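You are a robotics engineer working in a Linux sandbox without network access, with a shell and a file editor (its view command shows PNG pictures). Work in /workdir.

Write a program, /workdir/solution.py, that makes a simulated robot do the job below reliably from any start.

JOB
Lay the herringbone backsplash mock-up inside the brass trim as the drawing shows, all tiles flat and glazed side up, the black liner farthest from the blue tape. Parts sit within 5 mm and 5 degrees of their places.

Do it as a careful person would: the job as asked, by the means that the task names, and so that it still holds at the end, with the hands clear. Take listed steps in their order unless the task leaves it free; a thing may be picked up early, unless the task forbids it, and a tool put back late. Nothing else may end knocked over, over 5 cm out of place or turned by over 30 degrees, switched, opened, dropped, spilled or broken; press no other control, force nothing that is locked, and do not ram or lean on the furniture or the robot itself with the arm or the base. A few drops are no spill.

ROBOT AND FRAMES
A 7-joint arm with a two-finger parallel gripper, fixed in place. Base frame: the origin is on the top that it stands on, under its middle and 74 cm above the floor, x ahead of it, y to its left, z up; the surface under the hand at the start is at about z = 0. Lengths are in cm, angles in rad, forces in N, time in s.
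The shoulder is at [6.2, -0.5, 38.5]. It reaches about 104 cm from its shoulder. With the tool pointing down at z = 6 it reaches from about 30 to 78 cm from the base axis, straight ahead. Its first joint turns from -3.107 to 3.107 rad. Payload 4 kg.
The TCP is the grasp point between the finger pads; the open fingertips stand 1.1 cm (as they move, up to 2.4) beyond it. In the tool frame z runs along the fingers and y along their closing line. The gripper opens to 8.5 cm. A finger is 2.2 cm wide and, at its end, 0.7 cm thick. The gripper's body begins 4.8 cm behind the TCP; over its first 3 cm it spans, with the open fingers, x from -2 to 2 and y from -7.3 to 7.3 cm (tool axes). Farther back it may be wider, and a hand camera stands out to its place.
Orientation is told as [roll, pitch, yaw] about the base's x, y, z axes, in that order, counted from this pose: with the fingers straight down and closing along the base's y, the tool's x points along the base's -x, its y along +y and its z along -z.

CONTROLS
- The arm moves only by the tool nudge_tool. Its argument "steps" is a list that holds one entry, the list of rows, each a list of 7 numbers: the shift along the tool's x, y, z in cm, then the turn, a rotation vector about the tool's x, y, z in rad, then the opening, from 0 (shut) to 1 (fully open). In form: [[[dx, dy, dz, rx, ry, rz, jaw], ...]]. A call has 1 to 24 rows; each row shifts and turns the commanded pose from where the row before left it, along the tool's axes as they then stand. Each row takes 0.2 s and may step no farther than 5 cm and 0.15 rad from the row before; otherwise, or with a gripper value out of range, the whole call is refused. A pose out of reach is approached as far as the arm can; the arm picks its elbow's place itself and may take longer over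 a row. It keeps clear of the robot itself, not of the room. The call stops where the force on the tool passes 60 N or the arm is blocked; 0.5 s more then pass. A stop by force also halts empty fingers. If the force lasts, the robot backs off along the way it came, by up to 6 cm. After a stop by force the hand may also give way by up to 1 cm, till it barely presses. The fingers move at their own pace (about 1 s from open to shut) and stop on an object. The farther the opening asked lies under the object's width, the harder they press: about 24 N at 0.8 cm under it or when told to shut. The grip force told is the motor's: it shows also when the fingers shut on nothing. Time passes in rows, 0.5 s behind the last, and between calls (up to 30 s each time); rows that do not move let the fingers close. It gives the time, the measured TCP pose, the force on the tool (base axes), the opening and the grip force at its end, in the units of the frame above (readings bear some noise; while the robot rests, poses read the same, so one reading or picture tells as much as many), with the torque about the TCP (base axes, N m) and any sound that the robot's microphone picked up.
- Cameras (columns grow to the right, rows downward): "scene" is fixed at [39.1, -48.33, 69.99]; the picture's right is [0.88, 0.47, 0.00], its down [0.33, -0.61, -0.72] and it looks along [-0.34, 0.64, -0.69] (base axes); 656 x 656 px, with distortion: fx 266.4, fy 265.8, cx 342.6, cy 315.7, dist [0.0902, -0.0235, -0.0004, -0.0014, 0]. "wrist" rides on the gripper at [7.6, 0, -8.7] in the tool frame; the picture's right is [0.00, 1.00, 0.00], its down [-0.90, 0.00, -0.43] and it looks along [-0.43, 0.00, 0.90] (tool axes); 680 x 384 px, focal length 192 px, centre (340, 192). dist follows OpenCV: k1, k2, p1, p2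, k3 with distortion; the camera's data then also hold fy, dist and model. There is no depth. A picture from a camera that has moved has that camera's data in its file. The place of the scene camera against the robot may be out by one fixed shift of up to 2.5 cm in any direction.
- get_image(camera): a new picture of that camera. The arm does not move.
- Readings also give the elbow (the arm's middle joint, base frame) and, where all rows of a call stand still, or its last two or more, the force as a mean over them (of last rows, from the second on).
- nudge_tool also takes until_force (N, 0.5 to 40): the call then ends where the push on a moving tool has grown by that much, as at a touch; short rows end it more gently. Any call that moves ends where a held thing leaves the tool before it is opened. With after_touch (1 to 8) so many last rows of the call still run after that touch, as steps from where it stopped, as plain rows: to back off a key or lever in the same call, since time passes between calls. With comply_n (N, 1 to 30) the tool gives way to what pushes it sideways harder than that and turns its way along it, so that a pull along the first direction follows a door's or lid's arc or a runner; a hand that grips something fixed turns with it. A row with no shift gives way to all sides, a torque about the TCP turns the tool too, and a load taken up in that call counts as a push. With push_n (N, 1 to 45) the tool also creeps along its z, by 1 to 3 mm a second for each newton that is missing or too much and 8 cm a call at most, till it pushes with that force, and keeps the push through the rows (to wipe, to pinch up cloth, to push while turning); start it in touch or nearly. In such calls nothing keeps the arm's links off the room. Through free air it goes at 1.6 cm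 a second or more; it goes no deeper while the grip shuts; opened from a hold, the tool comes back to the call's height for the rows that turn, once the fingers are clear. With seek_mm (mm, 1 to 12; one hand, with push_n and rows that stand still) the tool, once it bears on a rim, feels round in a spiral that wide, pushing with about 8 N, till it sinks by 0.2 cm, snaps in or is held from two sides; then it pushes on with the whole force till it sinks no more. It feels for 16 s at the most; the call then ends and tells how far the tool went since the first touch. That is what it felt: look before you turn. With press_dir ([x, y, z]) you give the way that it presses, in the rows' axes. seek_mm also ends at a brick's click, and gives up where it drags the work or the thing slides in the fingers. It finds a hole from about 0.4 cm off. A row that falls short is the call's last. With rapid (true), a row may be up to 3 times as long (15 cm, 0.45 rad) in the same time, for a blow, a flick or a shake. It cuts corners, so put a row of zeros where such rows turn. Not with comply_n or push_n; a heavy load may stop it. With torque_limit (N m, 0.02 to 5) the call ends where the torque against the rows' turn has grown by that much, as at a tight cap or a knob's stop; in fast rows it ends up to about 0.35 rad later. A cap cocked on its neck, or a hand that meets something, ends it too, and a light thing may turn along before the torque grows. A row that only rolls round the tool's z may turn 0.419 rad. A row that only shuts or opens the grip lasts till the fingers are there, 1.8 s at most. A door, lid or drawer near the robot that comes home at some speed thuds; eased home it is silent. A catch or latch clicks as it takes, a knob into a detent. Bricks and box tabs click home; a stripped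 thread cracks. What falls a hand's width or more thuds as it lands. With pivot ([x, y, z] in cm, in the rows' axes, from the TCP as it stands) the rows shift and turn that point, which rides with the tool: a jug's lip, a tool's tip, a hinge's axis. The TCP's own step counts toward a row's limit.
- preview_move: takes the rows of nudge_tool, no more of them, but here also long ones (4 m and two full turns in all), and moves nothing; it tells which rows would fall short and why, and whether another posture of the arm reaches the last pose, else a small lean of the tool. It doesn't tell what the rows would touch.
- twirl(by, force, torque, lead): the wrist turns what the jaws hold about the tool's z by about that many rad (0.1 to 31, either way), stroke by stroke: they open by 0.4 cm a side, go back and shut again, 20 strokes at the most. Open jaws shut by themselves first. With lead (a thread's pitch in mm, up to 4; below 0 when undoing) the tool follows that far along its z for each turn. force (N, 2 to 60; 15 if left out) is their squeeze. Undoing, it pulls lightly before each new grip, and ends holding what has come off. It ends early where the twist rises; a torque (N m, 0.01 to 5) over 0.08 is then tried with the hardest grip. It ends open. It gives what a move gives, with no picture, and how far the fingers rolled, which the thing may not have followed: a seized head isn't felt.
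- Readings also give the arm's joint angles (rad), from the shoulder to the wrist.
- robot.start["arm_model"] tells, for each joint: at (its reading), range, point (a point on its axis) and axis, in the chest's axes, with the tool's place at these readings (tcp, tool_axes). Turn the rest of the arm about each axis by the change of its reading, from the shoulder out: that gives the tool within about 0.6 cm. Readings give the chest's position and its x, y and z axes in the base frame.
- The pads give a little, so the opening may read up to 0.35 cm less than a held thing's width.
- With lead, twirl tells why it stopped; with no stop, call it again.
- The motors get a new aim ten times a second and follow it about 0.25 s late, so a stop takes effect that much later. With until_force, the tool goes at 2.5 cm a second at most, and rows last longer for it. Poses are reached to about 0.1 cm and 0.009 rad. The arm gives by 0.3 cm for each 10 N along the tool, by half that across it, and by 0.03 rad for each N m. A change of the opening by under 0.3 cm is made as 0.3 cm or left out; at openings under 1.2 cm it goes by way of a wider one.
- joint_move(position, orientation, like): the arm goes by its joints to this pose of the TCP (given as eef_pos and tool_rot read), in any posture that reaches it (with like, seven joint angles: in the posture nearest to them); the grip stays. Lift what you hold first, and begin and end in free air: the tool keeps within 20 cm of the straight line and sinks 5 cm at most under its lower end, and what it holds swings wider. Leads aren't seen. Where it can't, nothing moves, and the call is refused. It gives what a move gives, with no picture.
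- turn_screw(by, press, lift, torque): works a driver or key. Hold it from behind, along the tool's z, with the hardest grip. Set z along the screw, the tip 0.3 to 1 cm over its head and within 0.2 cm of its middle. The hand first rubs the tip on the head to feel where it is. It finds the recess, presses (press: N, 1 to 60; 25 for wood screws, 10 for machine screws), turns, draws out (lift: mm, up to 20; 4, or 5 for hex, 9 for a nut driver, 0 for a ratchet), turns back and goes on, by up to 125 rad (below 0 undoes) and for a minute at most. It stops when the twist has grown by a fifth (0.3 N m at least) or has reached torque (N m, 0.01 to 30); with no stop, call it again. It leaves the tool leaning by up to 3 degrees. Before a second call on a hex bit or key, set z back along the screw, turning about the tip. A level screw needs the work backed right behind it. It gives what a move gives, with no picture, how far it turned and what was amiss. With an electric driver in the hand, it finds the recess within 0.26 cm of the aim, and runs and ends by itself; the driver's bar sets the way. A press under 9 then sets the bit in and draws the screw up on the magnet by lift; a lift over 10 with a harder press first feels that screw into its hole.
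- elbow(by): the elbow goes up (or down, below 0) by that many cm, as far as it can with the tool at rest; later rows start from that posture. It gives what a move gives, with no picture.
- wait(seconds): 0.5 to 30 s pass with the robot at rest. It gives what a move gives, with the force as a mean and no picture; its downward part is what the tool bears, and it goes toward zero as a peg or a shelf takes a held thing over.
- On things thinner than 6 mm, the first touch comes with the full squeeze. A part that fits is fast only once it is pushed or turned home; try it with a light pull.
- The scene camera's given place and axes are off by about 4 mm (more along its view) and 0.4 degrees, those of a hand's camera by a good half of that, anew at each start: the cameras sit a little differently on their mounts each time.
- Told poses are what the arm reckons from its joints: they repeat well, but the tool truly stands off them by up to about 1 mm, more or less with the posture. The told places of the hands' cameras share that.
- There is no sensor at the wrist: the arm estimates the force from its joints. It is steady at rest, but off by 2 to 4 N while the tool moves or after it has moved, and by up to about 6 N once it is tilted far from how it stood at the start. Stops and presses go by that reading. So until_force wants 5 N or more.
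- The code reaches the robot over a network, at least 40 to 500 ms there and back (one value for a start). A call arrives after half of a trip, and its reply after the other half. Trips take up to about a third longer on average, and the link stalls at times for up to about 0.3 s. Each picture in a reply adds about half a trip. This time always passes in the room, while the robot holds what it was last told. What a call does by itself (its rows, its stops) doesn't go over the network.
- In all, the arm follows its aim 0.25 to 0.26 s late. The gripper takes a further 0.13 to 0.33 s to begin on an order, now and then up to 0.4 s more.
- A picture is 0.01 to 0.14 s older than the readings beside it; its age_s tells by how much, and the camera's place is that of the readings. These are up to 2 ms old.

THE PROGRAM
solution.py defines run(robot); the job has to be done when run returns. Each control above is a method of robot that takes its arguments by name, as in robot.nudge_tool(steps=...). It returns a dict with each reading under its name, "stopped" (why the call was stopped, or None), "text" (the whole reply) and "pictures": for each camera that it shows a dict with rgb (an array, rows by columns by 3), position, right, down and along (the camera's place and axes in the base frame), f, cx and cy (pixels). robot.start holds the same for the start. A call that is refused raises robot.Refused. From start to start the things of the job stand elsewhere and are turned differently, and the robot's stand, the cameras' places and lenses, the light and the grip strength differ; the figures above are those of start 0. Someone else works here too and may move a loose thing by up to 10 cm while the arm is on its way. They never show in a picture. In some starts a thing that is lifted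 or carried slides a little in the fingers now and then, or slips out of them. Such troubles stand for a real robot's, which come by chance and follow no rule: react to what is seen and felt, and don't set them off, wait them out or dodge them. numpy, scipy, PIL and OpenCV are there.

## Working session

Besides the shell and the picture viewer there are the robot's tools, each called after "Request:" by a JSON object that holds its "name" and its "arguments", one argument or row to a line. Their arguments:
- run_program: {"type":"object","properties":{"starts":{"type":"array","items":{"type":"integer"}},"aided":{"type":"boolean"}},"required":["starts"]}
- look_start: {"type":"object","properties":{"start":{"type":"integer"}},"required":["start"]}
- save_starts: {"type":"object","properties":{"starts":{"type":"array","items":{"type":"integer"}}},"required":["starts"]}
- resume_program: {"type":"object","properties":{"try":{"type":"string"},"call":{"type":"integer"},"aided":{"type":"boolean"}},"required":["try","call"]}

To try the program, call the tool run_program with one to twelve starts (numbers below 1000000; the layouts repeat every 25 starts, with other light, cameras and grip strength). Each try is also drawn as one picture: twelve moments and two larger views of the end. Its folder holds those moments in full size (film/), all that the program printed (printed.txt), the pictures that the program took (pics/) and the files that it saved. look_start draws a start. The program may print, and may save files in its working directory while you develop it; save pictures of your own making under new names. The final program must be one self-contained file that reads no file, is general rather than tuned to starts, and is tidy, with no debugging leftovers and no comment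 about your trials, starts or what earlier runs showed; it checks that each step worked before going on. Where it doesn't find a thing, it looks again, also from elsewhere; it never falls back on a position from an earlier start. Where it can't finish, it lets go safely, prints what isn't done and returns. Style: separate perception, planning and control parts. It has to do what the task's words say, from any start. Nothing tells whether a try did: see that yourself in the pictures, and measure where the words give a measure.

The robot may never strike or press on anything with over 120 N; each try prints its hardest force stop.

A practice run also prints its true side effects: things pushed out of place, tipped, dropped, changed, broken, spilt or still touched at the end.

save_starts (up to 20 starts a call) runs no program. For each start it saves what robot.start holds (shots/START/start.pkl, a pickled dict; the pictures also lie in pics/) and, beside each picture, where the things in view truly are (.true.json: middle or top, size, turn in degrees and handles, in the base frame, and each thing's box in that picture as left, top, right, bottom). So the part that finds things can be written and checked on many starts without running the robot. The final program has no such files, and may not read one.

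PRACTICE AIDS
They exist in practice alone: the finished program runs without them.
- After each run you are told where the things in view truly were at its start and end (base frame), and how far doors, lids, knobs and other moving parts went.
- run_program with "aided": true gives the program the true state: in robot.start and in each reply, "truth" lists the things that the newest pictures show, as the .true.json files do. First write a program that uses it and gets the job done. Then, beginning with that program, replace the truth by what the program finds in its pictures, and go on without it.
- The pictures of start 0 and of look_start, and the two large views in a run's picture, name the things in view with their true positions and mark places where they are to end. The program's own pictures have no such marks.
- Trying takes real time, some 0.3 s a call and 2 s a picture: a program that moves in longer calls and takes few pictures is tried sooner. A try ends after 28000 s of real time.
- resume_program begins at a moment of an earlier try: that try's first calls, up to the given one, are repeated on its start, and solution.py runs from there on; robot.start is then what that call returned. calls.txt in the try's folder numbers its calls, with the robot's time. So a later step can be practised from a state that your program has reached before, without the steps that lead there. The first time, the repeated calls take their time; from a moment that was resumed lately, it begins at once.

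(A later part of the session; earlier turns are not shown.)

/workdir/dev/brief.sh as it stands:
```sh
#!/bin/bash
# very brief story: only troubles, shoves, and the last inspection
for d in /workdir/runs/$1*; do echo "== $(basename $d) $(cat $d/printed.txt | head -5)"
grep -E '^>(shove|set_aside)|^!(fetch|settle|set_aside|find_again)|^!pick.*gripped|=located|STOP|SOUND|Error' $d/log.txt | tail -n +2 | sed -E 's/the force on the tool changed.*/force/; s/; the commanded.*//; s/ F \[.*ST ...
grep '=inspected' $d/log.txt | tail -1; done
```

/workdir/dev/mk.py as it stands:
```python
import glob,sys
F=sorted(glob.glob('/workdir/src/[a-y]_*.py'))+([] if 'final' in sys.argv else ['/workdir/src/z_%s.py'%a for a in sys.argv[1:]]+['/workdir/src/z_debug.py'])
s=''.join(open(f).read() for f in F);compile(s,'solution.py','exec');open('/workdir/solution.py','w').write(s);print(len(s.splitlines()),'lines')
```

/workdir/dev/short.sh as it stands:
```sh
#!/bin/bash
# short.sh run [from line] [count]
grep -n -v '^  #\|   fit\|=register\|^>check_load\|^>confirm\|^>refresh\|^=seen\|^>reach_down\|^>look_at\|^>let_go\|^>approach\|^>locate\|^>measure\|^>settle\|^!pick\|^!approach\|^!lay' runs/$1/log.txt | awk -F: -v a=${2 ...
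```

Request:
{"name": "run_program", "arguments": {
  "starts": [600,601,603,604,605,606,607,609,610,611,617,624]
}}

```text
start 600: the program ran to its end; ended at 861 s after 604 calls; force stops 0; side effects: none; picture: runs/041_start600/film.png
truly, at the start (base frame, cm): long tile middle [13.5, 39.8, 0.6], turned 23.0 degrees; long tile middle [26.3, 53.5, 0.6], turned -2.0 degrees; long tile middle [35.5, 46.0, 0.6], turned 3.0 degrees; long tile middle [52.5, 47.5, 0.6], turned -92.0 degrees; long tile middle [17.4, -0.2, 0.6], turned 5.0 degrees; long tile middle [25.7, -11.9, 0.6], turned -24.0 degrees; long tile middle [45.1, 0.2, 0.6], turned -155.0 degrees; long tile middle [44.9, -11.0, 0.6], turned -20.0 degrees; square tile middle [36.0, 65.9, 0.6], turned 114.0 degrees; square tile middle [16.6, 65.3, 0.6], turned 22.0 degrees; square tile middle [11.2, -21.7, 0.6], turned 67.0 degrees; square tile middle [23.6, -28.3, 0.6], turned 157.0 degrees; pencil liner middle [34.1, 39.0, 1.0], turned -7.0 degrees; tile drawing middle [66.6, 14.1, 13.3], turned -92.0 degrees
truly, at the end (base frame, cm): long tile middle [28.5, 22.6, 1.9], turned 90.0 degrees; long tile middle [33.7, 17.3, 1.9], turned 90.0 degrees; long tile middle [23.3, 27.8, 1.9], turned 90.0 degrees; long tile middle [38.8, 12.2, 1.9], turned -90.0 degrees; long tile middle [36.2, 25.1, 1.9], turned 0.0 degrees; long tile middle [31.0, 30.3, 1.9], turned 0.0 degrees; long tile middle [31.1, 9.6, 1.9], turned 180.0 degrees; long tile middle [25.9, 14.9, 1.9], turned 0.0 degrees; square tile middle [38.8, 30.2, 1.9], turned 90.0 degrees; square tile middle [23.3, 9.7, 1.9], turned 0.0 degrees; square tile middle [38.8, 19.9, 1.9], turned 180.0 degrees; square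 tile middle [23.3, 20.1, 1.9], turned -90.0 degrees; pencil liner middle [42.2, 19.9, 2.3], turned 90.0 degrees; tile drawing middle [66.6, 14.1, 13.3], turned -92.0 degrees

start 601: the program ran to its end; ended at 1047 s after 722 calls; force stops 0; side effects: none; picture: runs/041_start601/film.png
truly, at the start (base frame, cm): long tile middle [23.4, 46.4, 0.6], turned 11.0 degrees; long tile middle [5.6, 43.3, 0.6], turned 23.0 degrees; long tile middle [39.3, 47.2, 0.6], turned 3.0 degrees; long tile middle [33.0, 57.8, 0.6], turned -20.0 degrees; long tile middle [20.4, -3.8, 0.6], turned 1.0 degrees; long tile middle [25.1, -12.4, 0.6], turned 7.0 degrees; long tile middle [9.8, -29.3, 0.6], turned 173.0 degrees; long tile middle [43.8, 1.6, 0.6], turned -7.0 degrees; square tile middle [13.8, 70.7, 0.6], turned -75.0 degrees; square tile middle [22.3, 70.9, 0.6], turned 2.0 degrees; square tile middle [35.5, -15.2, 0.6], turned -73.0 degrees; square tile middle [27.7, -33.1, 0.6], turned 126.0 degrees; pencil liner middle [29.4, 39.7, 1.0], turned -2.0 degrees
truly, at the end (base frame, cm): long tile middle [23.3, 27.7, 1.9], turned 90.0 degrees; long tile middle [33.7, 17.4, 1.9], turned 90.0 degrees; long tile middle [28.6, 22.5, 1.9], turned 90.0 degrees; long tile middle [38.9, 12.2, 1.9], turned 90.0 degrees; long tile middle [36.3, 25.1, 1.9], turned 0.0 degrees; long tile middle [31.0, 30.3, 1.9], turned 0.0 degrees; long tile middle [31.1, 9.6, 1.9], turned 180.0 degrees; long tile middle [25.9, 14.8, 1.9], turned 0.0 degrees; square tile middle [38.8, 30.3, 1.9], turned -180.0 degrees; square tile middle [23.4, 9.6, 1.9], turned -180.0 degrees; square tile middle [23.4, 20.0, 1.9], turned 90.0 degrees; square tile middle [39.0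, 20.0, 1.9], turned 180.0 degrees; pencil liner middle [42.4, 20.0, 2.3], turned 90.0 degrees; tile drawing middle [64.7, 24.8, 13.3], turned -84.0 degrees

start 603: the program ran to its end; ended at 866 s after 563 calls; force stops 0; side effects: none; picture: runs/041_start603/film.png
truly, at the start (base frame, cm): long tile middle [7.6, 60.6, 0.6], turned 56.0 degrees; long tile middle [34.9, 72.6, 0.6], turned -9.0 degrees; long tile middle [23.1, 50.5, 0.6], turned 91.0 degrees; long tile middle [46.4, 59.7, 0.6], turned 56.0 degrees; long tile middle [20.8, -1.8, 0.6], turned -21.0 degrees; long tile middle [13.4, -21.5, 0.6], turned -27.0 degrees; long tile middle [56.5, 0.7, 0.6], turned -115.0 degrees; long tile middle [43.4, -9.3, 0.6], turned 131.0 degrees; square tile middle [9.2, 45.5, 0.6], turned -68.0 degrees; square tile middle [19.4, 61.7, 0.6], turned 46.0 degrees; square tile middle [19.1, -31.6, 0.6], turned -17.0 degrees; square tile middle [46.9, -22.0, 0.6], turned -68.0 degrees; pencil liner middle [31.5, 41.1, 1.0], turned 0.0 degrees
truly, at the end (base frame, cm): long tile middle [33.7, 17.3, 1.9], turned 90.0 degrees; long tile middle [38.8, 12.2, 1.9], turned 90.0 degrees; long tile middle [23.3, 27.6, 1.9], turned 90.0 degrees; long tile middle [28.5, 22.5, 1.9], turned 90.0 degrees; long tile middle [36.2, 25.1, 1.9], turned 0.0 degrees; long tile middle [31.0, 30.2, 1.9], turned 0.0 degrees; long tile middle [31.1, 9.6, 1.9], turned 0.0 degrees; long tile middle [25.9, 14.7, 1.9], turned -180.0 degrees; square tile middle [23.3, 9.6, 1.9], turned -90.0 degrees; square tile middle [38.8, 30.3, 1.9], turned 0.0 degrees; square tile middle [38.8, 19.9, 1.9], turned 90.0 degrees; square tile middle [23.3, 19.9, 1.9], turned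 90.0 degrees; pencil liner middle [42.2, 20.0, 2.3], turned 90.0 degrees; tile drawing middle [57.5, 30.6, 13.3], turned -91.0 degrees

start 604: the program ran to its end; ended at 996 s after 588 calls; force stops 0; side effects: none; picture: runs/041_start604/film.png
truly, at the start (base frame, cm): long tile middle [37.4, 4.1, 0.6], turned -46.0 degrees; long tile middle [28.5, 18.7, 0.6], turned -167.0 degrees; long tile middle [46.5, -5.1, 0.6], turned -51.0 degrees; long tile middle [61.6, -12.0, 0.6], turned -22.0 degrees; long tile middle [-23.3, -41.8, 0.6], turned 24.0 degrees; long tile middle [-2.7, -34.0, 0.6], turned -63.0 degrees; long tile middle [13.3, -47.2, 0.6], turned 100.0 degrees; long tile middle [2.0, -50.2, 0.6], turned 132.0 degrees; square tile middle [53.0, 5.4, 0.6], turned 40.0 degrees; square tile middle [46.4, 24.4, 0.6], turned 155.0 degrees; square tile middle [-10.0, -45.2, 0.6], turned 165.0 degrees; square tile middle [4.8, -65.3, 0.6], turned -176.0 degrees; pencil liner middle [36.4, -10.5, 1.0], turned -42.0 degrees; tile drawing middle [47.4, -38.4, 13.3], turned -139.0 degrees
truly, at the end (base frame, cm): long tile middle [22.0, -18.2, 1.9], turned -135.0 degrees; long tile middle [22.1, -33.0, 1.9], turned 45.0 degrees; long tile middle [22.0, -10.9, 1.9], turned 45.0 degrees; long tile middle [22.1, -25.5, 1.9], turned -135.0 degrees; long tile middle [14.9, -29.3, 1.9], turned 135.0 degrees; long tile middle [14.7, -21.9, 1.9], turned -45.0 degrees; long tile middle [29.3, -14.5, 1.9], turned 135.0 degrees; long tile middle [29.4, -21.9, 1.9], turned 135.0 degrees; square tile middle [9.3, -23.7, 1.9], turned -135.0 degrees; square tile middle [34.8, -20.0, 1.9], turned 45.0 degrees; square tile middle [16.6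, -16.4, 1.9], turned -135.0 degrees; square tile middle [27.4, -27.4, 1.9], turned -135.0 degrees; pencil liner middle [30.0, -29.9, 2.3], turned -135.0 degrees; tile drawing middle [47.4, -38.4, 13.3], turned -139.0 degrees

start 605: the program ran to its end; ended at 792 s after 554 calls; force stops 0; side effects: none; picture: runs/041_start605/film.png
truly, at the start (base frame, cm): long tile middle [28.0, 9.6, 0.6], turned 144.0 degrees; long tile middle [41.1, 8.3, 0.6], turned -51.0 degrees; long tile middle [38.1, -0.3, 0.6], turned -45.0 degrees; long tile middle [57.6, -14.7, 0.6], turned 169.0 degrees; long tile middle [-5.8, -21.2, 0.6], turned -22.0 degrees; long tile middle [-1.3, -60.5, 0.6], turned -28.0 degrees; long tile middle [16.1, -46.9, 0.6], turned -32.0 degrees; long tile middle [6.5, -53.4, 0.6], turned 111.0 degrees; square tile middle [38.9, 25.3, 0.6], turned 49.0 degrees; square tile middle [57.2, 11.3, 0.6], turned -167.0 degrees; square tile middle [-10.5, -32.2, 0.6], turned 121.0 degrees; square tile middle [-9.6, -46.9, 0.6], turned 88.0 degrees; pencil liner middle [41.7, -15.8, 1.0], turned -45.0 degrees; tile drawing middle [40.1, -48.0, 13.3], turned -133.0 degrees
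truly, at the end (base frame, cm): long tile middle [22.0, -32.9, 1.9], turned 45.0 degrees; long tile middle [22.1, -25.6, 1.9], turned -135.0 degrees; long tile middle [22.0, -10.9, 1.9], turned 45.0 degrees; long tile middle [22.1, -18.2, 1.9], turned 45.0 degrees; long tile middle [14.7, -29.2, 1.9], turned 135.0 degrees; long tile middle [29.4, -21.9, 1.9], turned -45.0 degrees; long tile middle [29.3, -14.6, 1.9], turned -45.0 degrees; long tile middle [14.8, -21.9, 1.9], turned 135.0 degrees; square tile middle [34.8, -20.1, 1.9], turned -45.0 degrees; square tile middle [9.3, -23.7, 1.9], turned 45.0 degrees; square tile middle [16.6, -16.4, 1.9], turned -135.0 degrees; square tile middle [27.5, -27.5, 1.9], turned 135.0 degrees; pencil liner middle [29.9, -29.9, 2.3], turned -135.0 degrees; tile drawing middle [40.1, -48.0, 13.3], turned -133.0 degrees

start 606: the program ran to its end; ended at 942 s after 575 calls; force stops 0; side effects: none; picture: runs/041_start606/film.png
truly, at the start (base frame, cm): long tile middle [43.1, 19.0, 0.6], turned 22.0 degrees; long tile middle [56.0, 22.3, 0.6], turned -49.0 degrees; long tile middle [75.7, 16.7, 0.6], turned -39.0 degrees; long tile middle [73.6, 4.0, 0.6], turned -173.0 degrees; long tile middle [27.1, -49.8, 0.6], turned -171.0 degrees; long tile middle [10.4, -19.1, 0.6], turned -48.0 degrees; long tile middle [22.9, -24.6, 0.6], turned -129.0 degrees; long tile middle [16.5, -41.6, 0.6], turned -1.0 degrees; square tile middle [50.8, 40.1, 0.6], turned -18.0 degrees; square tile middle [67.7, 40.0, 0.6], turned 147.0 degrees; square tile middle [-8.8, -34.6, 0.6], turned 67.0 degrees; square tile middle [2.6, -34.7, 0.6], turned -153.0 degrees; pencil liner middle [60.1, 1.6, 1.0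], turned -32.0 degrees; tile drawing middle [56.8, -36.7, 13.3], turned -139.0 degrees
truly, at the end (base frame, cm): long tile middle [36.1, 3.1, 1.9], turned 45.0 degrees; long tile middle [36.1, -4.3, 1.9], turned 45.0 degrees; long tile middle [36.1, -18.8, 1.9], turned 45.0 degrees; long tile middle [36.1, -11.6, 1.9], turned -135.0 degrees; long tile middle [43.4, -8.0, 1.9], turned 135.0 degrees; long tile middle [43.3, -0.6, 1.9], turned -45.0 degrees; long tile middle [28.8, -15.2, 1.9], turned -45.0 degrees; long tile middle [28.7, -7.9, 1.9], turned -45.0 degrees; square tile middle [23.3, -9.7, 1.9], turned -45.0 degrees; square tile middle [48.9, -6.0, 1.9], turned 45.0 degrees; square tile middle [41.6, -13.4, 1.9], turned 135.0 degrees; square tile middle [30.6, -2.4, 1.9], turned -45.0 degrees; pencil liner middle [44.1, -15.8, 2.3], turned 45.0 degrees; tile drawing middle [56.8, -36.7, 13.3], turned -139.0 degrees

start 607: the program ran to its end; ended at 1118 s after 701 calls; force stops 0; side effects: none; picture: runs/041_start607/film.png
truly, at the start (base frame, cm): long tile middle [16.5, 36.9, 0.6], turned -173.0 degrees; long tile middle [19.6, 45.8, 0.6], turned 11.0 degrees; long tile middle [33.1, 38.1, 0.6], turned -10.0 degrees; long tile middle [50.4, 46.6, 0.6], turned -67.0 degrees; long tile middle [19.7, -10.4, 0.6], turned -26.0 degrees; long tile middle [43.6, -40.8, 0.6], turned -160.0 degrees; long tile middle [41.8, -23.3, 0.6], turned 141.0 degrees; long tile middle [4.0, -22.2, 0.6], turned -133.0 degrees; square tile middle [20.0, 56.9, 0.6], turned 90.0 degrees; square tile middle [34.9, 56.7, 0.6], turned -97.0 degrees; square tile middle [18.7, -29.8, 0.6], turned -12.0 degrees; square tile middle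 [41.6, -10.6, 0.6], turned 81.0 degrees; pencil liner middle [29.1, 29.1, 1.0], turned 3.0 degrees; tile drawing middle [59.3, 17.2, 13.3], turned -96.0 degrees; filler tub middle [67.0, -40.0, 3.7], turned -90.0 degrees
truly, at the end (base frame, cm): long tile middle [28.5, 12.4, 1.9], turned -90.0 degrees; long tile middle [33.7, 7.3, 1.9], turned 90.0 degrees; long tile middle [23.3, 17.6, 1.9], turned 90.0 degrees; long tile middle [38.8, 2.2, 1.9], turned -90.0 degrees; long tile middle [36.3, 15.1, 1.9], turned 0.0 degrees; long tile middle [25.9, 4.7, 1.9], turned -180.0 degrees; long tile middle [31.1, -0.4, 1.9], turned -180.0 degrees; long tile middle [31.0, 20.2, 1.9], turned 0.0 degrees; square tile middle [38.8, 20.3, 1.9], turned -90.0 degrees; square tile middle [23.3, -0.4, 1.9], turned -90.0 degrees; square tile middle [38.8, 9.9, 1.9], turned 90.0 degrees; square tile middle [23.3, 9.9, 1.9], turned 180.0 degrees; pencil liner middle [42.2, 9.9, 2.3], turned 90.0 degrees; tile drawing middle [59.3, 17.2, 13.3], turned -96.0 degrees

start 609: the program ran to its end; ended at 975 s after 549 calls; force stops 0; side effects: none; picture: runs/041_start609/film.png
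truly, at the start (base frame, cm): long tile middle [12.6, 32.9, 0.6], turned 21.0 degrees; long tile middle [17.9, 42.7, 0.6], turned -5.0 degrees; long tile middle [42.2, 37.5, 0.6], turned -1.0 degrees; long tile middle [37.3, 44.8, 0.6], turned 2.0 degrees; long tile middle [26.7, -8.9, 0.6], turned -1.0 degrees; long tile middle [11.0, -19.3, 0.6], turned -18.0 degrees; long tile middle [41.7, -14.5, 0.6], turned -126.0 degrees; long tile middle [47.9, -26.8, 0.6], turned -25.0 degrees; square tile middle [52.6, 50.7, 0.6], turned -135.0 degrees; square tile middle [22.1, 56.0, 0.6], turned -94.0 degrees; square tile middle [19.1, -29.6, 0.6], turned -105.0 degrees; square tile middle [32.5, -32.1, 0.6], turned -140.0 degrees; pencil liner middle [39.7, 29.7, 1.0], turned -5.0 degrees; tile drawing middle [67.0, 7.7, 13.3], turned -88.0 degrees
truly, at the end (base frame, cm): long tile middle [28.5, 12.4, 1.9], turned 90.0 degrees; long tile middle [38.9, 2.2, 1.9], turned 90.0 degrees; long tile middle [23.3, 17.7, 1.9], turned 90.0 degrees; long tile middle [33.6, 7.3, 1.9], turned 90.0 degrees; long tile middle [31.0, 20.2, 1.9], turned 0.0 degrees; long tile middle [36.3, 15.0, 1.9], turned 0.0 degrees; long tile middle [31.1, -0.4, 1.9], turned -180.0 degrees; long tile middle [25.9, 4.7, 1.9], turned 0.0 degrees; square tile middle [23.3, -0.4, 1.9], turned -90.0 degrees; square tile middle [38.8, 20.3, 1.9], turned -180.0 degrees; square tile middle [23.3, 9.9, 1.9], turned 90.0 degrees; square tile middle [38.8, 9.9, 1.9], turned -90.0 degrees; pencil liner middle [42.4, 9.9, 2.3], turned 90.0 degrees; tile drawing middle [67.0, 7.7, 13.3], turned -88.0 degrees

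start 610: the program ran to its end; ended at 994 s after 596 calls; force stops 0; side effects: none; picture: runs/041_start610/film.png
truly, at the start (base frame, cm): long tile middle [30.4, -2.7, 0.6], turned -49.0 degrees; long tile middle [37.7, 4.4, 0.6], turned -47.0 degrees; long tile middle [57.7, -11.6, 0.6], turned -159.0 degrees; long tile middle [45.9, -7.1, 0.6], turned 11.0 degrees; long tile middle [-0.6, -34.3, 0.6], turned -52.0 degrees; long tile middle [-5.6, -40.3, 0.6], turned 134.0 degrees; long tile middle [7.6, -47.5, 0.6], turned -23.0 degrees; long tile middle [4.4, -64.0, 0.6], turned 71.0 degrees; square tile middle [15.1, 14.2, 0.6], turned -65.0 degrees; square tile middle [57.8, 3.4, 0.6], turned 71.0 degrees; square tile middle [-6.7, -59.7, 0.6], turned -174.0 degrees; square tile middle [-9.7, -50.3, 0.6], turned -169.0 degrees; pencil liner middle [29.9, -11.5, 1.0], turned -41.0 degrees; filler spreader middle [76.7, -17.6, 0.8], turned -115.0 degrees; tile drawing middle [45.7, -42.3, 13.3], turned -121.0 degrees
truly, at the end (base frame, cm): long tile middle [18.5, -14.5, 1.9], turned -135.0 degrees; long tile middle [18.5, -29.1, 1.9], turned -135.0 degrees; long tile middle [18.4, -36.4, 1.9], turned 45.0 degrees; long tile middle [18.5, -21.8, 1.9], turned -135.0 degrees; long tile middle [25.8, -18.1, 1.9], turned -45.0 degrees; long tile middle [25.9, -25.5, 1.9], turned 135.0 degrees; long tile middle [11.2, -25.4, 1.9], turned -45.0 degrees; long tile middle [11.2, -32.7, 1.9], turned 135.0 degrees; square tile middle [31.2, -23.6, 1.9], turned -135.0 degrees; square tile middle [5.7, -27.3, 1.9], turned -45.0 degrees; square tile middle [23.9, -30.9, 1.9], turned -135.0 degrees; square tile middle [13.0, -20.0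, 1.9], turned -135.0 degrees; pencil liner middle [26.5, -33.4, 2.3], turned -135.0 degrees; tile drawing middle [45.7, -42.3, 13.3], turned -121.0 degrees

start 611: the program ran to its end; ended at 876 s after 549 calls; force stops 0; side effects: none; picture: runs/041_start611/film.png
truly, at the start (base frame, cm): long tile middle [59.1, 2.8, 0.6], turned 88.0 degrees; long tile middle [27.8, 9.8, 0.6], turned 131.0 degrees; long tile middle [37.3, -6.5, 0.6], turned -35.0 degrees; long tile middle [53.4, -15.3, 0.6], turned -61.0 degrees; long tile middle [-8.2, -24.6, 0.6], turned -51.0 degrees; long tile middle [-6.2, -47.3, 0.6], turned 1.0 degrees; long tile middle [8.3, -46.0, 0.6], turned -54.0 degrees; long tile middle [0.6, -59.3, 0.6], turned 152.0 degrees; square tile middle [36.8, 21.1, 0.6], turned -24.0 degrees; square tile middle [47.2, -0.4, 0.6], turned 58.0 degrees; square tile middle [-25.7, -50.4, 0.6], turned 21.0 degrees; square tile middle [-18.1, -32.6, 0.6], turned -9.0 degrees; pencil liner middle [28.8, -11.1, 1.0], turned -50.0 degrees
truly, at the end (base frame, cm): long tile middle [18.5, -29.0, 1.9], turned -135.0 degrees; long tile middle [18.5, -36.5, 1.9], turned 46.0 degrees; long tile middle [18.5, -14.4, 1.9], turned -135.0 degrees; long tile middle [18.5, -21.8, 1.9], turned -135.0 degrees; long tile middle [11.2, -25.4, 1.9], turned -45.0 degrees; long tile middle [25.9, -25.5, 1.9], turned 135.0 degrees; long tile middle [25.8, -18.1, 1.9], turned -45.0 degrees; long tile middle [11.3, -32.7, 1.9], turned 135.0 degrees; square tile middle [31.3, -23.6, 1.9], turned -135.0 degrees; square tile middle [5.8, -27.3, 1.9], turned -45.0 degrees; square tile middle [23.9, -30.9, 1.9], turned 136.0 degrees; square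 tile middle [13.0, -20.0, 1.9], turned 45.0 degrees; pencil liner middle [26.5, -33.5, 2.3], turned -135.0 degrees; tile drawing middle [37.5, -48.4, 13.3], turned -138.0 degrees

start 617: the program ran to its end; ended at 809 s after 570 calls; force stops 0; side effects: none; picture: runs/041_start617/film.png
truly, at the start (base frame, cm): long tile middle [62.3, 7.1, 0.6], turned -155.0 degrees; long tile middle [39.3, 5.1, 0.6], turned -76.0 degrees; long tile middle [40.0, -10.2, 0.6], turned -34.0 degrees; long tile middle [51.2, -5.2, 0.6], turned -123.0 degrees; long tile middle [-30.7, -44.7, 0.6], turned -102.0 degrees; long tile middle [-12.4, -32.9, 0.6], turned 10.0 degrees; long tile middle [3.4, -40.3, 0.6], turned -55.0 degrees; long tile middle [-5.6, -47.5, 0.6], turned -4.0 degrees; square tile middle [51.5, 20.1, 0.6], turned 87.0 degrees; square tile middle [33.6, 16.6, 0.6], turned -137.0 degrees; square tile middle [-23.5, -57.0, 0.6], turned -49.0 degrees; square tile middle [0.4, -63.5, 0.6], turned -47.0 degrees; pencil liner middle [28.4, -9.5, 1.0], turned -53.0 degrees; tile drawing middle [34.4, -44.3, 13.3], turned -137.0 degrees
truly, at the end (base frame, cm): long tile middle [15.0, -33.0, 1.9], turned 45.0 degrees; long tile middle [14.9, -18.3, 1.9], turned -135.0 degrees; long tile middle [14.9, -11.0, 1.9], turned -135.0 degrees; long tile middle [14.9, -25.6, 1.9], turned 45.0 degrees; long tile middle [7.7, -29.3, 1.9], turned -45.0 degrees; long tile middle [7.6, -21.9, 1.9], turned 135.0 degrees; long tile middle [22.2, -14.6, 1.9], turned -45.0 degrees; long tile middle [22.3, -22.0, 1.9], turned 134.0 degrees; square tile middle [27.7, -20.2, 1.9], turned 44.0 degrees; square tile middle [2.2, -23.8, 1.9], turned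 45.0 degrees; square tile middle [20.3, -27.4, 1.9], turned 45.0 degrees; square tile middle [9.4, -16.5, 1.9], turned 45.0 degrees; pencil liner middle [23.0, -30.0, 2.3], turned -135.0 degrees; tile drawing middle [34.4, -44.3, 13.3], turned -137.0 degrees

start 624: the program ran to its end; ended at 785 s after 524 calls; force stops 0; side effects: none; picture: runs/041_start624/film.png
truly, at the start (base frame, cm): long tile middle [49.5, 57.1, 0.6], turned -116.0 degrees; long tile middle [18.7, 39.7, 0.6], turned -152.0 degrees; long tile middle [38.6, 30.7, 0.6], turned -162.0 degrees; long tile middle [33.5, 41.0, 0.6], turned -20.0 degrees; long tile middle [15.6, -10.2, 0.6], turned 2.0 degrees; long tile middle [16.7, -28.2, 0.6], turned 135.0 degrees; long tile middle [44.4, -14.4, 0.6], turned 169.0 degrees; long tile middle [28.6, -16.3, 0.6], turned -166.0 degrees; square tile middle [7.5, 54.7, 0.6], turned 60.0 degrees; square tile middle [18.3, 50.6, 0.6], turned 38.0 degrees; square tile middle [31.0, -27.9, 0.6], turned -132.0 degrees; square tile middle [15.5, -42.4, 0.6], turned -56.0 degrees; pencil liner middle [16.8, 28.5, 1.0], turned -167.0 degrees; tile drawing middle [66.2, 18.5, 13.3], turned -93.0 degrees
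truly, at the end (base frame, cm): long tile middle [38.8, 2.1, 1.9], turned -90.0 degrees; long tile middle [33.7, 7.3, 1.9], turned -90.0 degrees; long tile middle [23.3, 17.6, 1.9], turned -90.0 degrees; long tile middle [28.6, 12.4, 1.9], turned 90.0 degrees; long tile middle [31.0, 20.2, 1.9], turned 0.0 degrees; long tile middle [36.3, 15.0, 1.9], turned 180.0 degrees; long tile middle [25.9, 4.7, 1.9], turned 180.0 degrees; long tile middle [31.1, -0.5, 1.9], turned 180.0 degrees; square tile middle [38.8, 20.3, 1.9], turned 0.0 degrees; square tile middle [23.3, -0.4, 1.9], turned 90.0 degrees; square tile middle [23.4, 9.9, 1.9], turned 0.0 degrees; square tile middle [39.0, 9.9, 1.9], turned 0.0 degrees; pencil liner middle [42.3, 9.9, 2.3], turned -90.0 degrees; tile drawing middle [66.2, 18.5, 13.3], turned -93.0 degrees
```

```bash
cd /workdir && dev/brief.sh 041 200 | sed -E 's/shove [a-z-]+ \[[^]]*\];//g; s/#[0-9]+ nudge t[0-9]+ [0-9]+ \[[^]]*, 5\.[67][0-9]?\] STOP row [0-9]+: force;?//g'
```

```text
== 041_start600 
>set_aside;#308 joint t437  [41.67, -7.62, 7.08] STOP the held thing left the tool;!fetch ('a part slipped out of the fingers');=located True white-square<42.37 -6.49 1.20|0.0 0.0 63.1>;3 >set_aside;#493 joint t676  [29.87, 55.06, 7.15] STOP the held thing left the tool;!fetch ('a part slipped out of the fingers');=located True green-square<29.96 55.03 1.20|0.0 0.0 64.2>;
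=inspected 0.02,-0.17 0.13,-0.11 -0.01,-0.10 -0.10,-0.15 -0.16,-0.16 -0.06,-0.09 0.10,-0.05 0.12,-0.03 0.07,-0.03 0.05,-0.06 -0.10,-0.12 0.04,-0.01 0.05,-0.05
== 041_start601 
!fetch ('a part has been moved');=located True green-square<9.61 79.55 1.20|0.0 0.0 106.1>;>set_aside;>set_aside;#197 nudge t295 2 [35.58, -15.22, 7.13] STOP row 2: the held thing left the tool;!fetch ('a part slipped out of the fingers');=located True white-square<35.85 -14.72 1.20|0.0 0.0 33.5>;#326 joint t477  [23.5, 34.52, 7.13] STOP the held thing left the tool;!fetch ('a part slipped out of the fingers');=located True green-long<20.11 36.55 2.22|-9.0 -4.5 1.7>;=located True green-long<20.12 36.54 2.23|-5.3 -1.3 1.3>;=located True green-long<18.28 37.78 2.58|2.9 -3.0 174.4>;=located True green-long<17.79 37.64 2.04|8.4 2.2 177.4>;>set_aside;>set_aside;>set_aside;>set_aside;
=inspected 0.08,-0.08 0.07,-0.03 0.05,-0.09 0.01,-0.06 -0.04,-0.18 0.00,-0.04 0.02,-0.01 0.03,0.04 -0.00,0.08 -0.02,0.03 -0.05,-0.14 -0.10,-0.09 0.04,0.07
== 041_start603 
#82 nudge t149 2 [56.45, 0.78, 7.06] STOP row 2: the held thing left the tool;!fetch ('a part slipped out of the fingers');=located True white-long<56.55 0.74 1.20|0.0 0.0 65.0>;=located True green-long<34.86 72.52 1.20|0.0 0.0 170.9>;2 >set_aside;
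=inspected 0.11,-0.19 0.14,-0.10 0.10,-0.13 0.07,-0.13 -0.00,-0.19 0.07,-0.11 0.08,-0.05 0.14,0.01 0.08,-0.03 0.04,-0.06 0.00,-0.12 -0.04,-0.05 0.06,-0.07
== 041_start604 
!fetch ('a part has been moved');=located True green-long<39.18 -4.22 1.20|0.0 0.0 136.3>;
=inspected -0.13,-0.19 -0.09,-0.12 -0.17,-0.12 -0.12,-0.12 -0.07,-0.13 -0.04,-0.05 -0.16,-0.03 -0.14,-0.00 -0.10,-0.08 -0.04,0.04 -0.01,-0.08 0.06,0.07 -0.03,0.01
== 041_start605 
>set_aside;>set_aside;
=inspected -0.17,-0.19 -0.12,-0.14 -0.18,-0.12 -0.13,-0.10 -0.09,-0.13 -0.04,-0.15 -0.15,-0.06 -0.14,-0.00 -0.09,-0.02 0.01,-0.12 -0.03,0.02 0.04,-0.00 -0.05,-0.03
== 041_start606 
>set_aside;>set_aside;
=inspected 0.10,-0.14 0.10,-0.09 0.07,-0.13 -0.01,-0.07 -0.07,-0.18 0.03,-0.05 0.05,-0.03 0.07,-0.01 0.02,0.07 0.01,0.04 -0.01,-0.13 -0.06,-0.06 -0.02,0.03
== 041_start607 
#49 nudge t100 5 [31.45, 0.19, 4.16] STOP row 5: force;!fetch ('something is in the way on the board');>set_aside;#54 nudge t110 1 [31.8, -14.8, 2.96] STOP row 1: force;#68 joint t127  [32.61, -10.67, 6.54] STOP the held thing left the tool;!fetch ('a part slipped out of the fingers');=located True green-square<32.37 -11.10 1.20|0.0 0.0 11.6>;#85 nudge t150 2 [32.28, -11.06, 6.63] STOP row 2: the held thing left the tool;!fetch ('a part slipped out of the fingers');=located True green-square<32.48 -11.28 1.20|0.0 0.0 9.5>;!fetch ('a part has been moved');=located True green-square<29.72 -15.52 1.20|0.0 0.0 9.4>;>set_aside;>set_aside;#565 joint t852  [37.78, 32.13, 6.92] STOP the held thing left the tool;!fetch ('a part slipped out of the fingers');=located True green-square<39.81 34.21 1.20|0.0 0.0 7.5>;#633 nudge t964 2 [31.63, 29.16, 7.95] STOP row 2: the held thing left the tool;!fetch ('a part slipped out of the fingers');=located True black-liner<29.53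 29.05 2.00|0.0 0.0 3.7>;
=inspected 0.12,-0.18 0.16,-0.11 0.13,-0.14 0.09,-0.16 0.05,-0.19 0.08,-0.10 0.10,-0.06 0.13,-0.04 0.08,-0.02 0.06,-0.05 0.01,-0.13 -0.00,-0.06 0.07,-0.06
== 041_start609 
>set_aside;=located True white-long<26.79 -8.90 1.20|0.0 0.0 -1.0>;
=inspected 0.13,-0.15 0.16,-0.06 0.14,-0.14 0.05,-0.13 -0.03,-0.19 0.10,-0.11 0.13,-0.08 0.14,0.07 0.09,-0.08 0.07,-0.04 0.03,-0.14 -0.03,-0.08 0.07,0.05
== 041_start610 
>set_aside;
=inspected -0.07,-0.19 -0.02,-0.12 -0.15,-0.15 -0.07,-0.12 -0.01,-0.13 0.04,-0.14 -0.08,-0.06 -0.08,0.04 -0.04,-0.10 0.02,-0.11 -0.03,-0.10 0.06,-0.08 -0.09,-0.01
== 041_start611 
>set_aside;
=inspected -0.14,-0.20 -0.09,-0.12 -0.18,-0.12 -0.12,-0.12 -0.06,-0.13 -0.03,-0.08 -0.14,-0.04 -0.13,0.01 -0.09,-0.08 -0.02,-0.03 -0.01,-0.05 0.08,0.02 -0.09,0.03
== 041_start617 

=inspected -0.09,-0.22 -0.02,-0.17 -0.11,-0.13 -0.07,-0.15 -0.00,-0.15 0.07,-0.07 -0.08,-0.04 -0.06,-0.04 -0.01,-0.11 0.03,-0.00 0.02,-0.11 0.12,0.07 -0.06,0.03
== 041_start624 
>set_aside;
=inspected 0.14,-0.17 0.17,-0.09 0.12,-0.13 0.07,-0.05 0.00,-0.17 0.08,-0.03 0.12,-0.01 0.13,0.01 0.09,0.08 0.06,0.04 0.01,-0.12 -0.04,-0.06 0.06,0.04
```

```bash
cd /workdir && n=$(grep -n '#326 ' runs/041_start601/log.txt | cut -d: -f1); dev/short.sh 041_start601 $n 48; echo; n=$(grep -n '#40 ' runs/041_start607/log.txt | cut -d: -f1); sed -n "$n,$((n+52))p" runs/041_start607/log.txt | cut -c1-140
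```

```text
717:!fetch Setback('a part slipped out of the fingers')
718:>find_again green-long<23.40 34.42 5.93|0.1 0.2 54.8>
739:=located True green-long<20.11 36.55 2.22|-9.0 -4.5 1.7>
740:>pick green-long<20.11 36.55 2.22|-9.0 -4.5 1.7>
762:=located True green-long<20.12 36.54 2.23|-5.3 -1.3 1.3>
763:>shove green-long<20.12 36.54 2.23|-5.3 -1.3 1.3> [-2.5, -0.06, 0.0] to <23.86 36.63 4.04|0.0 0.0 1.3> o1.9
779:=approach green-long<17.75 36.90 2.19|-5.2 -1.6 -2.0> grip<14.72 37.11 3.27|-5.2 -1.6 -2.0> o6.5 False
792:>find_again green-long<17.66 36.86 2.20|-5.2 -1.5 -0.4>
813:=located True green-long<18.28 37.78 2.58|2.9 -3.0 174.4>
814:>pick green-long<18.28 37.78 2.58|2.9 -3.0 174.4>
824:!confirm Setback('a part has been moved')
827:>find_again green-long<18.28 37.78 2.58|2.9 -3.0 174.4>
848:=located True green-long<17.79 37.64 2.04|8.4 2.2 177.4>
849:>pick green-long<17.79 37.64 2.04|8.4 2.2 177.4>
859:=approach green-long<17.81 37.67 2.03|8.4 2.4 176.3> grip<14.78 38.03 3.07|-8.4 -2.4 -3.7> o6.5 False
872:=held <3.00 -0.01 1.18|0.0 -0.0 -0.0>
873:>set_aside
882:=held <3.03 -0.00 1.31|-0.0 -3.6 -0.0> on board <-22.23 -25.52 1.79|-0.1 3.7 179.4>
887:>inspect
917:=inspected 0.07,-0.03 -0.00,0.05 0.02,-0.02 0.02,0.08 -0.03,-0.01 -0.09,0.13
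918:>fetch slot green-long<2.60 1.72 1.20|0.0 0.0 0.0>
919:>pick green-long<6.45 42.00 1.20|0.0 0.0 89.4>
927:=approach green-long<6.54 42.02 1.20|0.0 0.0 89.2> grip<6.54 42.02 2.37|0.0 0.0 89.2> o6.5 True
940:=held <-0.01 -0.01 1.10|0.0 0.1 0.0>
941:>lay slot green-long<2.60 1.72 1.20|0.0 0.0 0.0>
950:=held <-0.01 -0.01 1.10|0.0 0.1 0.0> on board <2.02 2.27 3.23|-0.1 0.1 179.9>
957:=held <-0.01 -0.01 1.10|0.0 0.1 0.0> on board <2.06 2.22 2.26|-0.1 0.1 179.9>
975:=measured <2.47 1.87 1.20|0.0 0.0 -179.9>
976:>push_home slot green-long<2.60 1.72 1.20|0.0 0.0 0.0>
977:>fetch slot green-long<7.75 6.88 1.20|0.0 0.0 0.0>
978:>pick green-long<33.09 57.87 1.20|0.0 0.0 158.2>
988:=approach green-long<33.01 57.91 1.20|0.0 0.0 159.6> grip<33.01 57.91 2.37|0.0 0.0 -20.4> o6.5 True
1001:=held <0.03 -0.00 1.18|-0.0 0.2 -0.1>
1002:>lay slot green-long<7.75 6.88 1.20|0.0 0.0 0.0>
1012:=held <0.03 -0.00 1.18|-0.0 0.2 -0.1> on board <7.20 7.48 3.20|-0.2 -0.2 -180.0>
1019:=held <0.03 -0.00 1.18|-0.0 0.2 -0.1> on board <7.15 7.30 2.18|0.2 0.1 -179.9>
1037:=measured <7.77 7.11 1.20|0.0 0.0 179.8>
1038:>push_home slot green-long<7.75 6.88 1.20|0.0 0.0 0.0>
1039:>nudge green-long<39.26 12.32 2.46|0.0 0.0 89.8> [-0.23, 0.02, -0.0] to <42.67 12.34 3.94|0.0 0.0 -0.1> o6.0
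1040:>shove green-long<39.26 12.32 2.46|0.0 0.0 89.8> [-0.23, 0.02, -0.0] to <42.67 12.34 3.94|0.0 0.0 -0.1> o6.0
1044:>arm_error
1062:=measured <7.77 6.91 1.20|0.0 0.0 -179.9>
1063:>fetch slot white-square<0.03 6.88 1.20|0.0 0.0 0.0>
1064:>pick white-square<27.82 -33.05 1.20|0.0 0.0 35.4>
1073:=approach white-square<27.87 -33.05 1.20|0.0 0.0 35.6> grip<27.87 -33.05 2.37|0.0 0.0 -54.4> o6.5 True
1086:=held <0.01 -0.01 1.12|0.0 -0.0 -0.0>
1087:>lay slot white-square<0.03 6.88 1.20|0.0 0.0 0.0>
1097:=held <-0.01 -0.01 1.34|-0.0 1.2 -0.0> on board <-0.53 7.65 2.93|-0.0 -1.3 89.9>

  #40 pic 13
>confirm green-square<34.96 56.61 1.20|0.0 0.0 172.8> 
   fit <0.02 -0.05 0.00|0.0 0.0 0.5> 0.41
  #41 nudge t89 1 [34.93, 56.59, 2.41] F [-0.0, 1.0, 1.0] o 5.13 j -0.0 0.0 0.9 0.3  
  #42 pic 14
   fit <0.07 0.02 0.00|0.0 0.0 0.0> 0.79
=held <0.25 -0.02 1.19|-0.0 0.1 -0.0>
>lay slot green-square<10.33 -8.58 1.20|0.0 0.0 0.0>
  #43 nudge t91 2 [34.93, 56.63, 6.63] F [-2.0, 1.0, -1.0] o 5.13 j -0.0 0.0 0.9 0.3  
  #44 joint t93  [43.71, 34.11, 6.58] F [-2.0, 1.0, -1.0] o 5.13 j -0.0 0.0 0.6 0.7  
  #45 joint t95  [41.45, 13.87, 6.59] F [-1.0, -0.0, -1.0] o 5.13 j -0.0 0.0 0.3 1.1  
  #46 joint t97  [31.35, 0.31, 6.6] F [-1.0, 1.0, -0.0] o 5.13 j 0.0 0.0 -0.1 1.5  
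  #47 nudge t98 2 [31.36, 0.31, 5.6] F [-1.0, 0.0, -2.0] o 5.13 j 0.0 0.0 -0.2 1.5  
>check_load
  #48 pic 15
   fit <-0.04 -0.00 -0.09|0.0 -1.8 0.0> 0.79
   fit <0.09 -0.00 -0.18|0.0 2.6 -0.0> 0.79
=register <0.08 0.05 0.00|0.0 0.0 -0.0>
=held <0.25 -0.02 1.19|-0.0 0.1 -0.0> on board <9.43 -0.69 3.18|0.2 0.1 179.8>
  #49 nudge t100 5 [31.45, 0.19, 4.16] F [-1.0, 0.0, 0.0] o 5.13 j 0.0 0.0 -0.2 1.5 STOP stopped in row 5: the force on the tool changed by 
!lay Setback('something is in the way on the board')
!fetch Setback('something is in the way on the board')
>set_aside
  #50 nudge t102 2 [31.47, 0.2, 6.61] F [-0.0, 1.0, -3.0] o 5.13 j 0.0 0.0 -0.1 1.5  
  #51 joint t107  [31.81, -14.83, 6.55] F [-1.0, 0.0, -2.0] o 5.13 j 0.0 -0.2 0.0 0.2  
  #52 nudge t108 2 [31.78, -14.8, 4.41] F [0.0, -0.0, -2.0] o 5.13 j -0.0 -0.2 -0.0 0.2  
>check_load
  #53 pic 16
   fit <-0.04 -0.00 -0.13|0.0 -2.2 0.0> 1.00
   fit <-0.04 -0.00 -0.13|0.0 -2.2 0.0> 1.00
=register <-0.24 0.05 0.00|0.0 0.0 0.1>
=held <0.21 -0.02 1.32|0.0 2.3 -0.0> on board <25.17 -0.08 1.85|0.1 -2.2 60.2>
  #54 nudge t110 1 [31.8, -14.8, 2.96] F [-1.0, 1.0, -0.0] o 5.13 j -0.0 -0.2 -0.0 0.2 STOP stopped in row 1: the force on the tool changed 
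>let_go
  #55 nudge t112 1 [31.89, -14.84, 2.94] F [-1.0, 0.0, -1.0] o 5.92 j -0.0 -0.2 -0.0 0.2  
  #56 nudge t113 3 [32.07, -14.91, 9.02] F [-1.0, -0.0, -1.0] o 5.92 j 0.0 -0.2 0.2 0.2  
>fetch slot green-square<10.33 -8.58 1.20|0.0 0.0 0.0>
>pick green-square<32.03 -14.91 1.20|0.0 0.0 -29.8>
>approach green-square<32.03 -14.91 1.20|0.0 0.0 -29.8>
  #57 nudge t115 2 [32.05, -14.88, 9.47] F [-0.0, 0.0, -1.0] o 6.51 j 0.1 -0.2 0.2 0.2  
  #58 joint t116  [32.02, -14.93, 9.56] F [-1.0, 2.0, -1.0] o 6.51 j 0.0 -0.0 0.1 0.0  
  #59 nudge t118 2 [32.08, -14.83, 9.39] F [-1.0, 0.0, -2.0] o 6.51 j 0.0 -0.0 0.1 0.0  
  #60 pic 17
>refresh
=seen 3
=approach green-square<31.89 -14.89 1.20|0.0 0.0 150.1> grip<31.89 -14.89 2.37|0.0 0.0 -29.9> o6.5 True
  #61 nudge t120 3 [31.9, -14.86, 4.31] F [-2.0, 1.0, -0.0] o 6.51 j 0.0 -0.0 -0.0 0.0  
  #62 pic 18
>confirm green-square<31.89 -14.89 1.20|0.0 0.0 150.1> 
   fit <-0.05 -0.02 0.00|0.0 0.0 -0.0> 0.61
>reach_down green-square<31.94 -14.89 1.20|0.0 0.0 150.1> <31.94 -14.89 2.37|0.0 0.0 -29.9>
  #63 nudge t121 1 [31.93, -14.91, 2.38] F [-1.0, 1.0, -2.0] o 6.51 j -0.0 -0.0 -0.1 0.0  
  #64 pic 19
```

```bash
cd /workdir && rm -rf src_v7 && cp -r src src_v7 && python3 dev/mk.py final && cp solution.py /workdir/dev/final_v7.py && grep -nE 'print\(|open\(|pickle|truth|debug|TODO|start [0-9]|trial[^,)( ]|import ' solution.py; awk 'length>120' solution.py | wc -l; python3 - <<'EOF'
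import ast,re
s=open('/workdir/solution.py').read();t=ast.parse(s)
names=[n.name for n in ast.walk(t) if isinstance(n,(ast.FunctionDef,ast.ClassDef))]+[x.id for n in t.body if isinstance(n,ast.Assign) for tg in n.targets for x in ast.walk(tg) if isinstance(x,ast.Name)]
print([n for n in names if len(re.findall(r'\b'+n+r'\b',s))<2])
EOF
grep -n '#' solution.py | cut -c1-150; sed -n '/def push_home/,/def seat/p' solution.py
```

```text
1800 lines
7:import copy
8:import itertools
9:from dataclasses import dataclass, field
11:import cv2
12:import numpy as np
13:from scipy.spatial.transform import Rotation
1796:        print(f"Not finished: {trouble}.")
1799:            print(f"Not in place: {slot}.")
0
['__str__']
15:# Parts: length, width, height. A part's pose sits in the middle of its top, x along its length.
19:BEVEL = 0.06     # the visible outline lies this far inside
20:GLAZE = {"white": 0.75, "green": 0.3}     # how far the glaze shows down a tile's sides
22:# Board: its pose sits in the middle of its top, x to the right and y away from the blue tape.
30:# Drawing: its pose sits in the middle of the ochre frame, x to the right and y up the sheet.
37:# Robot.
41:TIP_THICKNESS, TIP_LENGTH, FINGER_THICKNESS = 0.7, 0.55, 1.25     # a finger is thinner at its very end
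49:# ----------------------------------------------------------------------------- geometry
147:    lost: bool = False      # whether it is only known to be somewhere near pose
148:    found_at: list = field(default_factory=list)      # where searches have put it since it was last held
182:# ----------------------------------------------------------------------------- perception
681:# ----------------------------------------------------------------------------- planning
683:PITCH = 5.15          # tiles are laid a little closer than drawn, which leaves room for the last ones
684:MARGIN = 0.15         # between the trim and the first row or column
685:CROWDING = 0.15       # how far a laid tile may reach into the room of the next ones
686:BITES = {"long": 0.3, "square": 0.3, "liner": 0.8}    # height of the fingertips over a part's bottom
687:FINGER_GAP = 0.07     # between the fingertips and what lies under them as a part is let go
688:LIFT_OFF = 2.2        # how far the hand rises straight up before it goes sideways
689:HOVER = 2.5           # the height from which the fingers come down for a shove
791:        self.home = np.array([-self.side, -1])                # towards the corner that is laid first
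794:        self.on_top = apply(board, rectangle(BOARD_HALF))     # points known to be over the table
795:        self.blocked = []                                     # poses of the tool that it failed to get to
895:    final: bool       # whether the part can be laid from this grip, or has to be set down first
986:    path: list        # the tool's poses, from the part on
988:    way: np.ndarray   # how the part is to move
989:    on_top: bool = False      # whether the fingers take it along by pressing on its face
1095:    quarters = (0, 2) if part.kind == "liner" else range(4)     # the liner would topple if pushed sideways
1209:# ----------------------------------------------------------------------------- control
1213:PATIENCE = 32         # steps in a row that may pass without a part coming to lie right
1526:        self.touched = False      # whether the hand has been at the laid parts since they were last inspected
1527:        self.in_doubt = False     # whether something has gone wrong since then
    def push_home(self, slot):
        """Moves a tile until it lies right or no further move is possible. A shove that falls short goes
        farther the next time."""
        world, extra = self.world, np.zeros(2)
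        catches = world.may_catch(slot)
        for attempt in range(5):
            for part, shove in plan_parting(world, slot) if catches else []:
                self.nudge(part, shove)
            good_enough = attempt > 1 and world.lies_right(slot) and not world.crowds(slot)
            shove = None if good_enough else plan_correction(world, slot, extra)
            if shove is None:
                break
            self.nudge(slot.part, shove)
            way = shove.way @ world.board[:3, :2]
            axis = np.argmax(np.abs(way))
            short = world.misfit(slot, slot.part)[0][axis] * np.sign(way[axis])
            catches = short > 1
            if not catches:
                extra[axis] += np.clip(short, 0.06, 0.25)

    def seat(self, slot):
```

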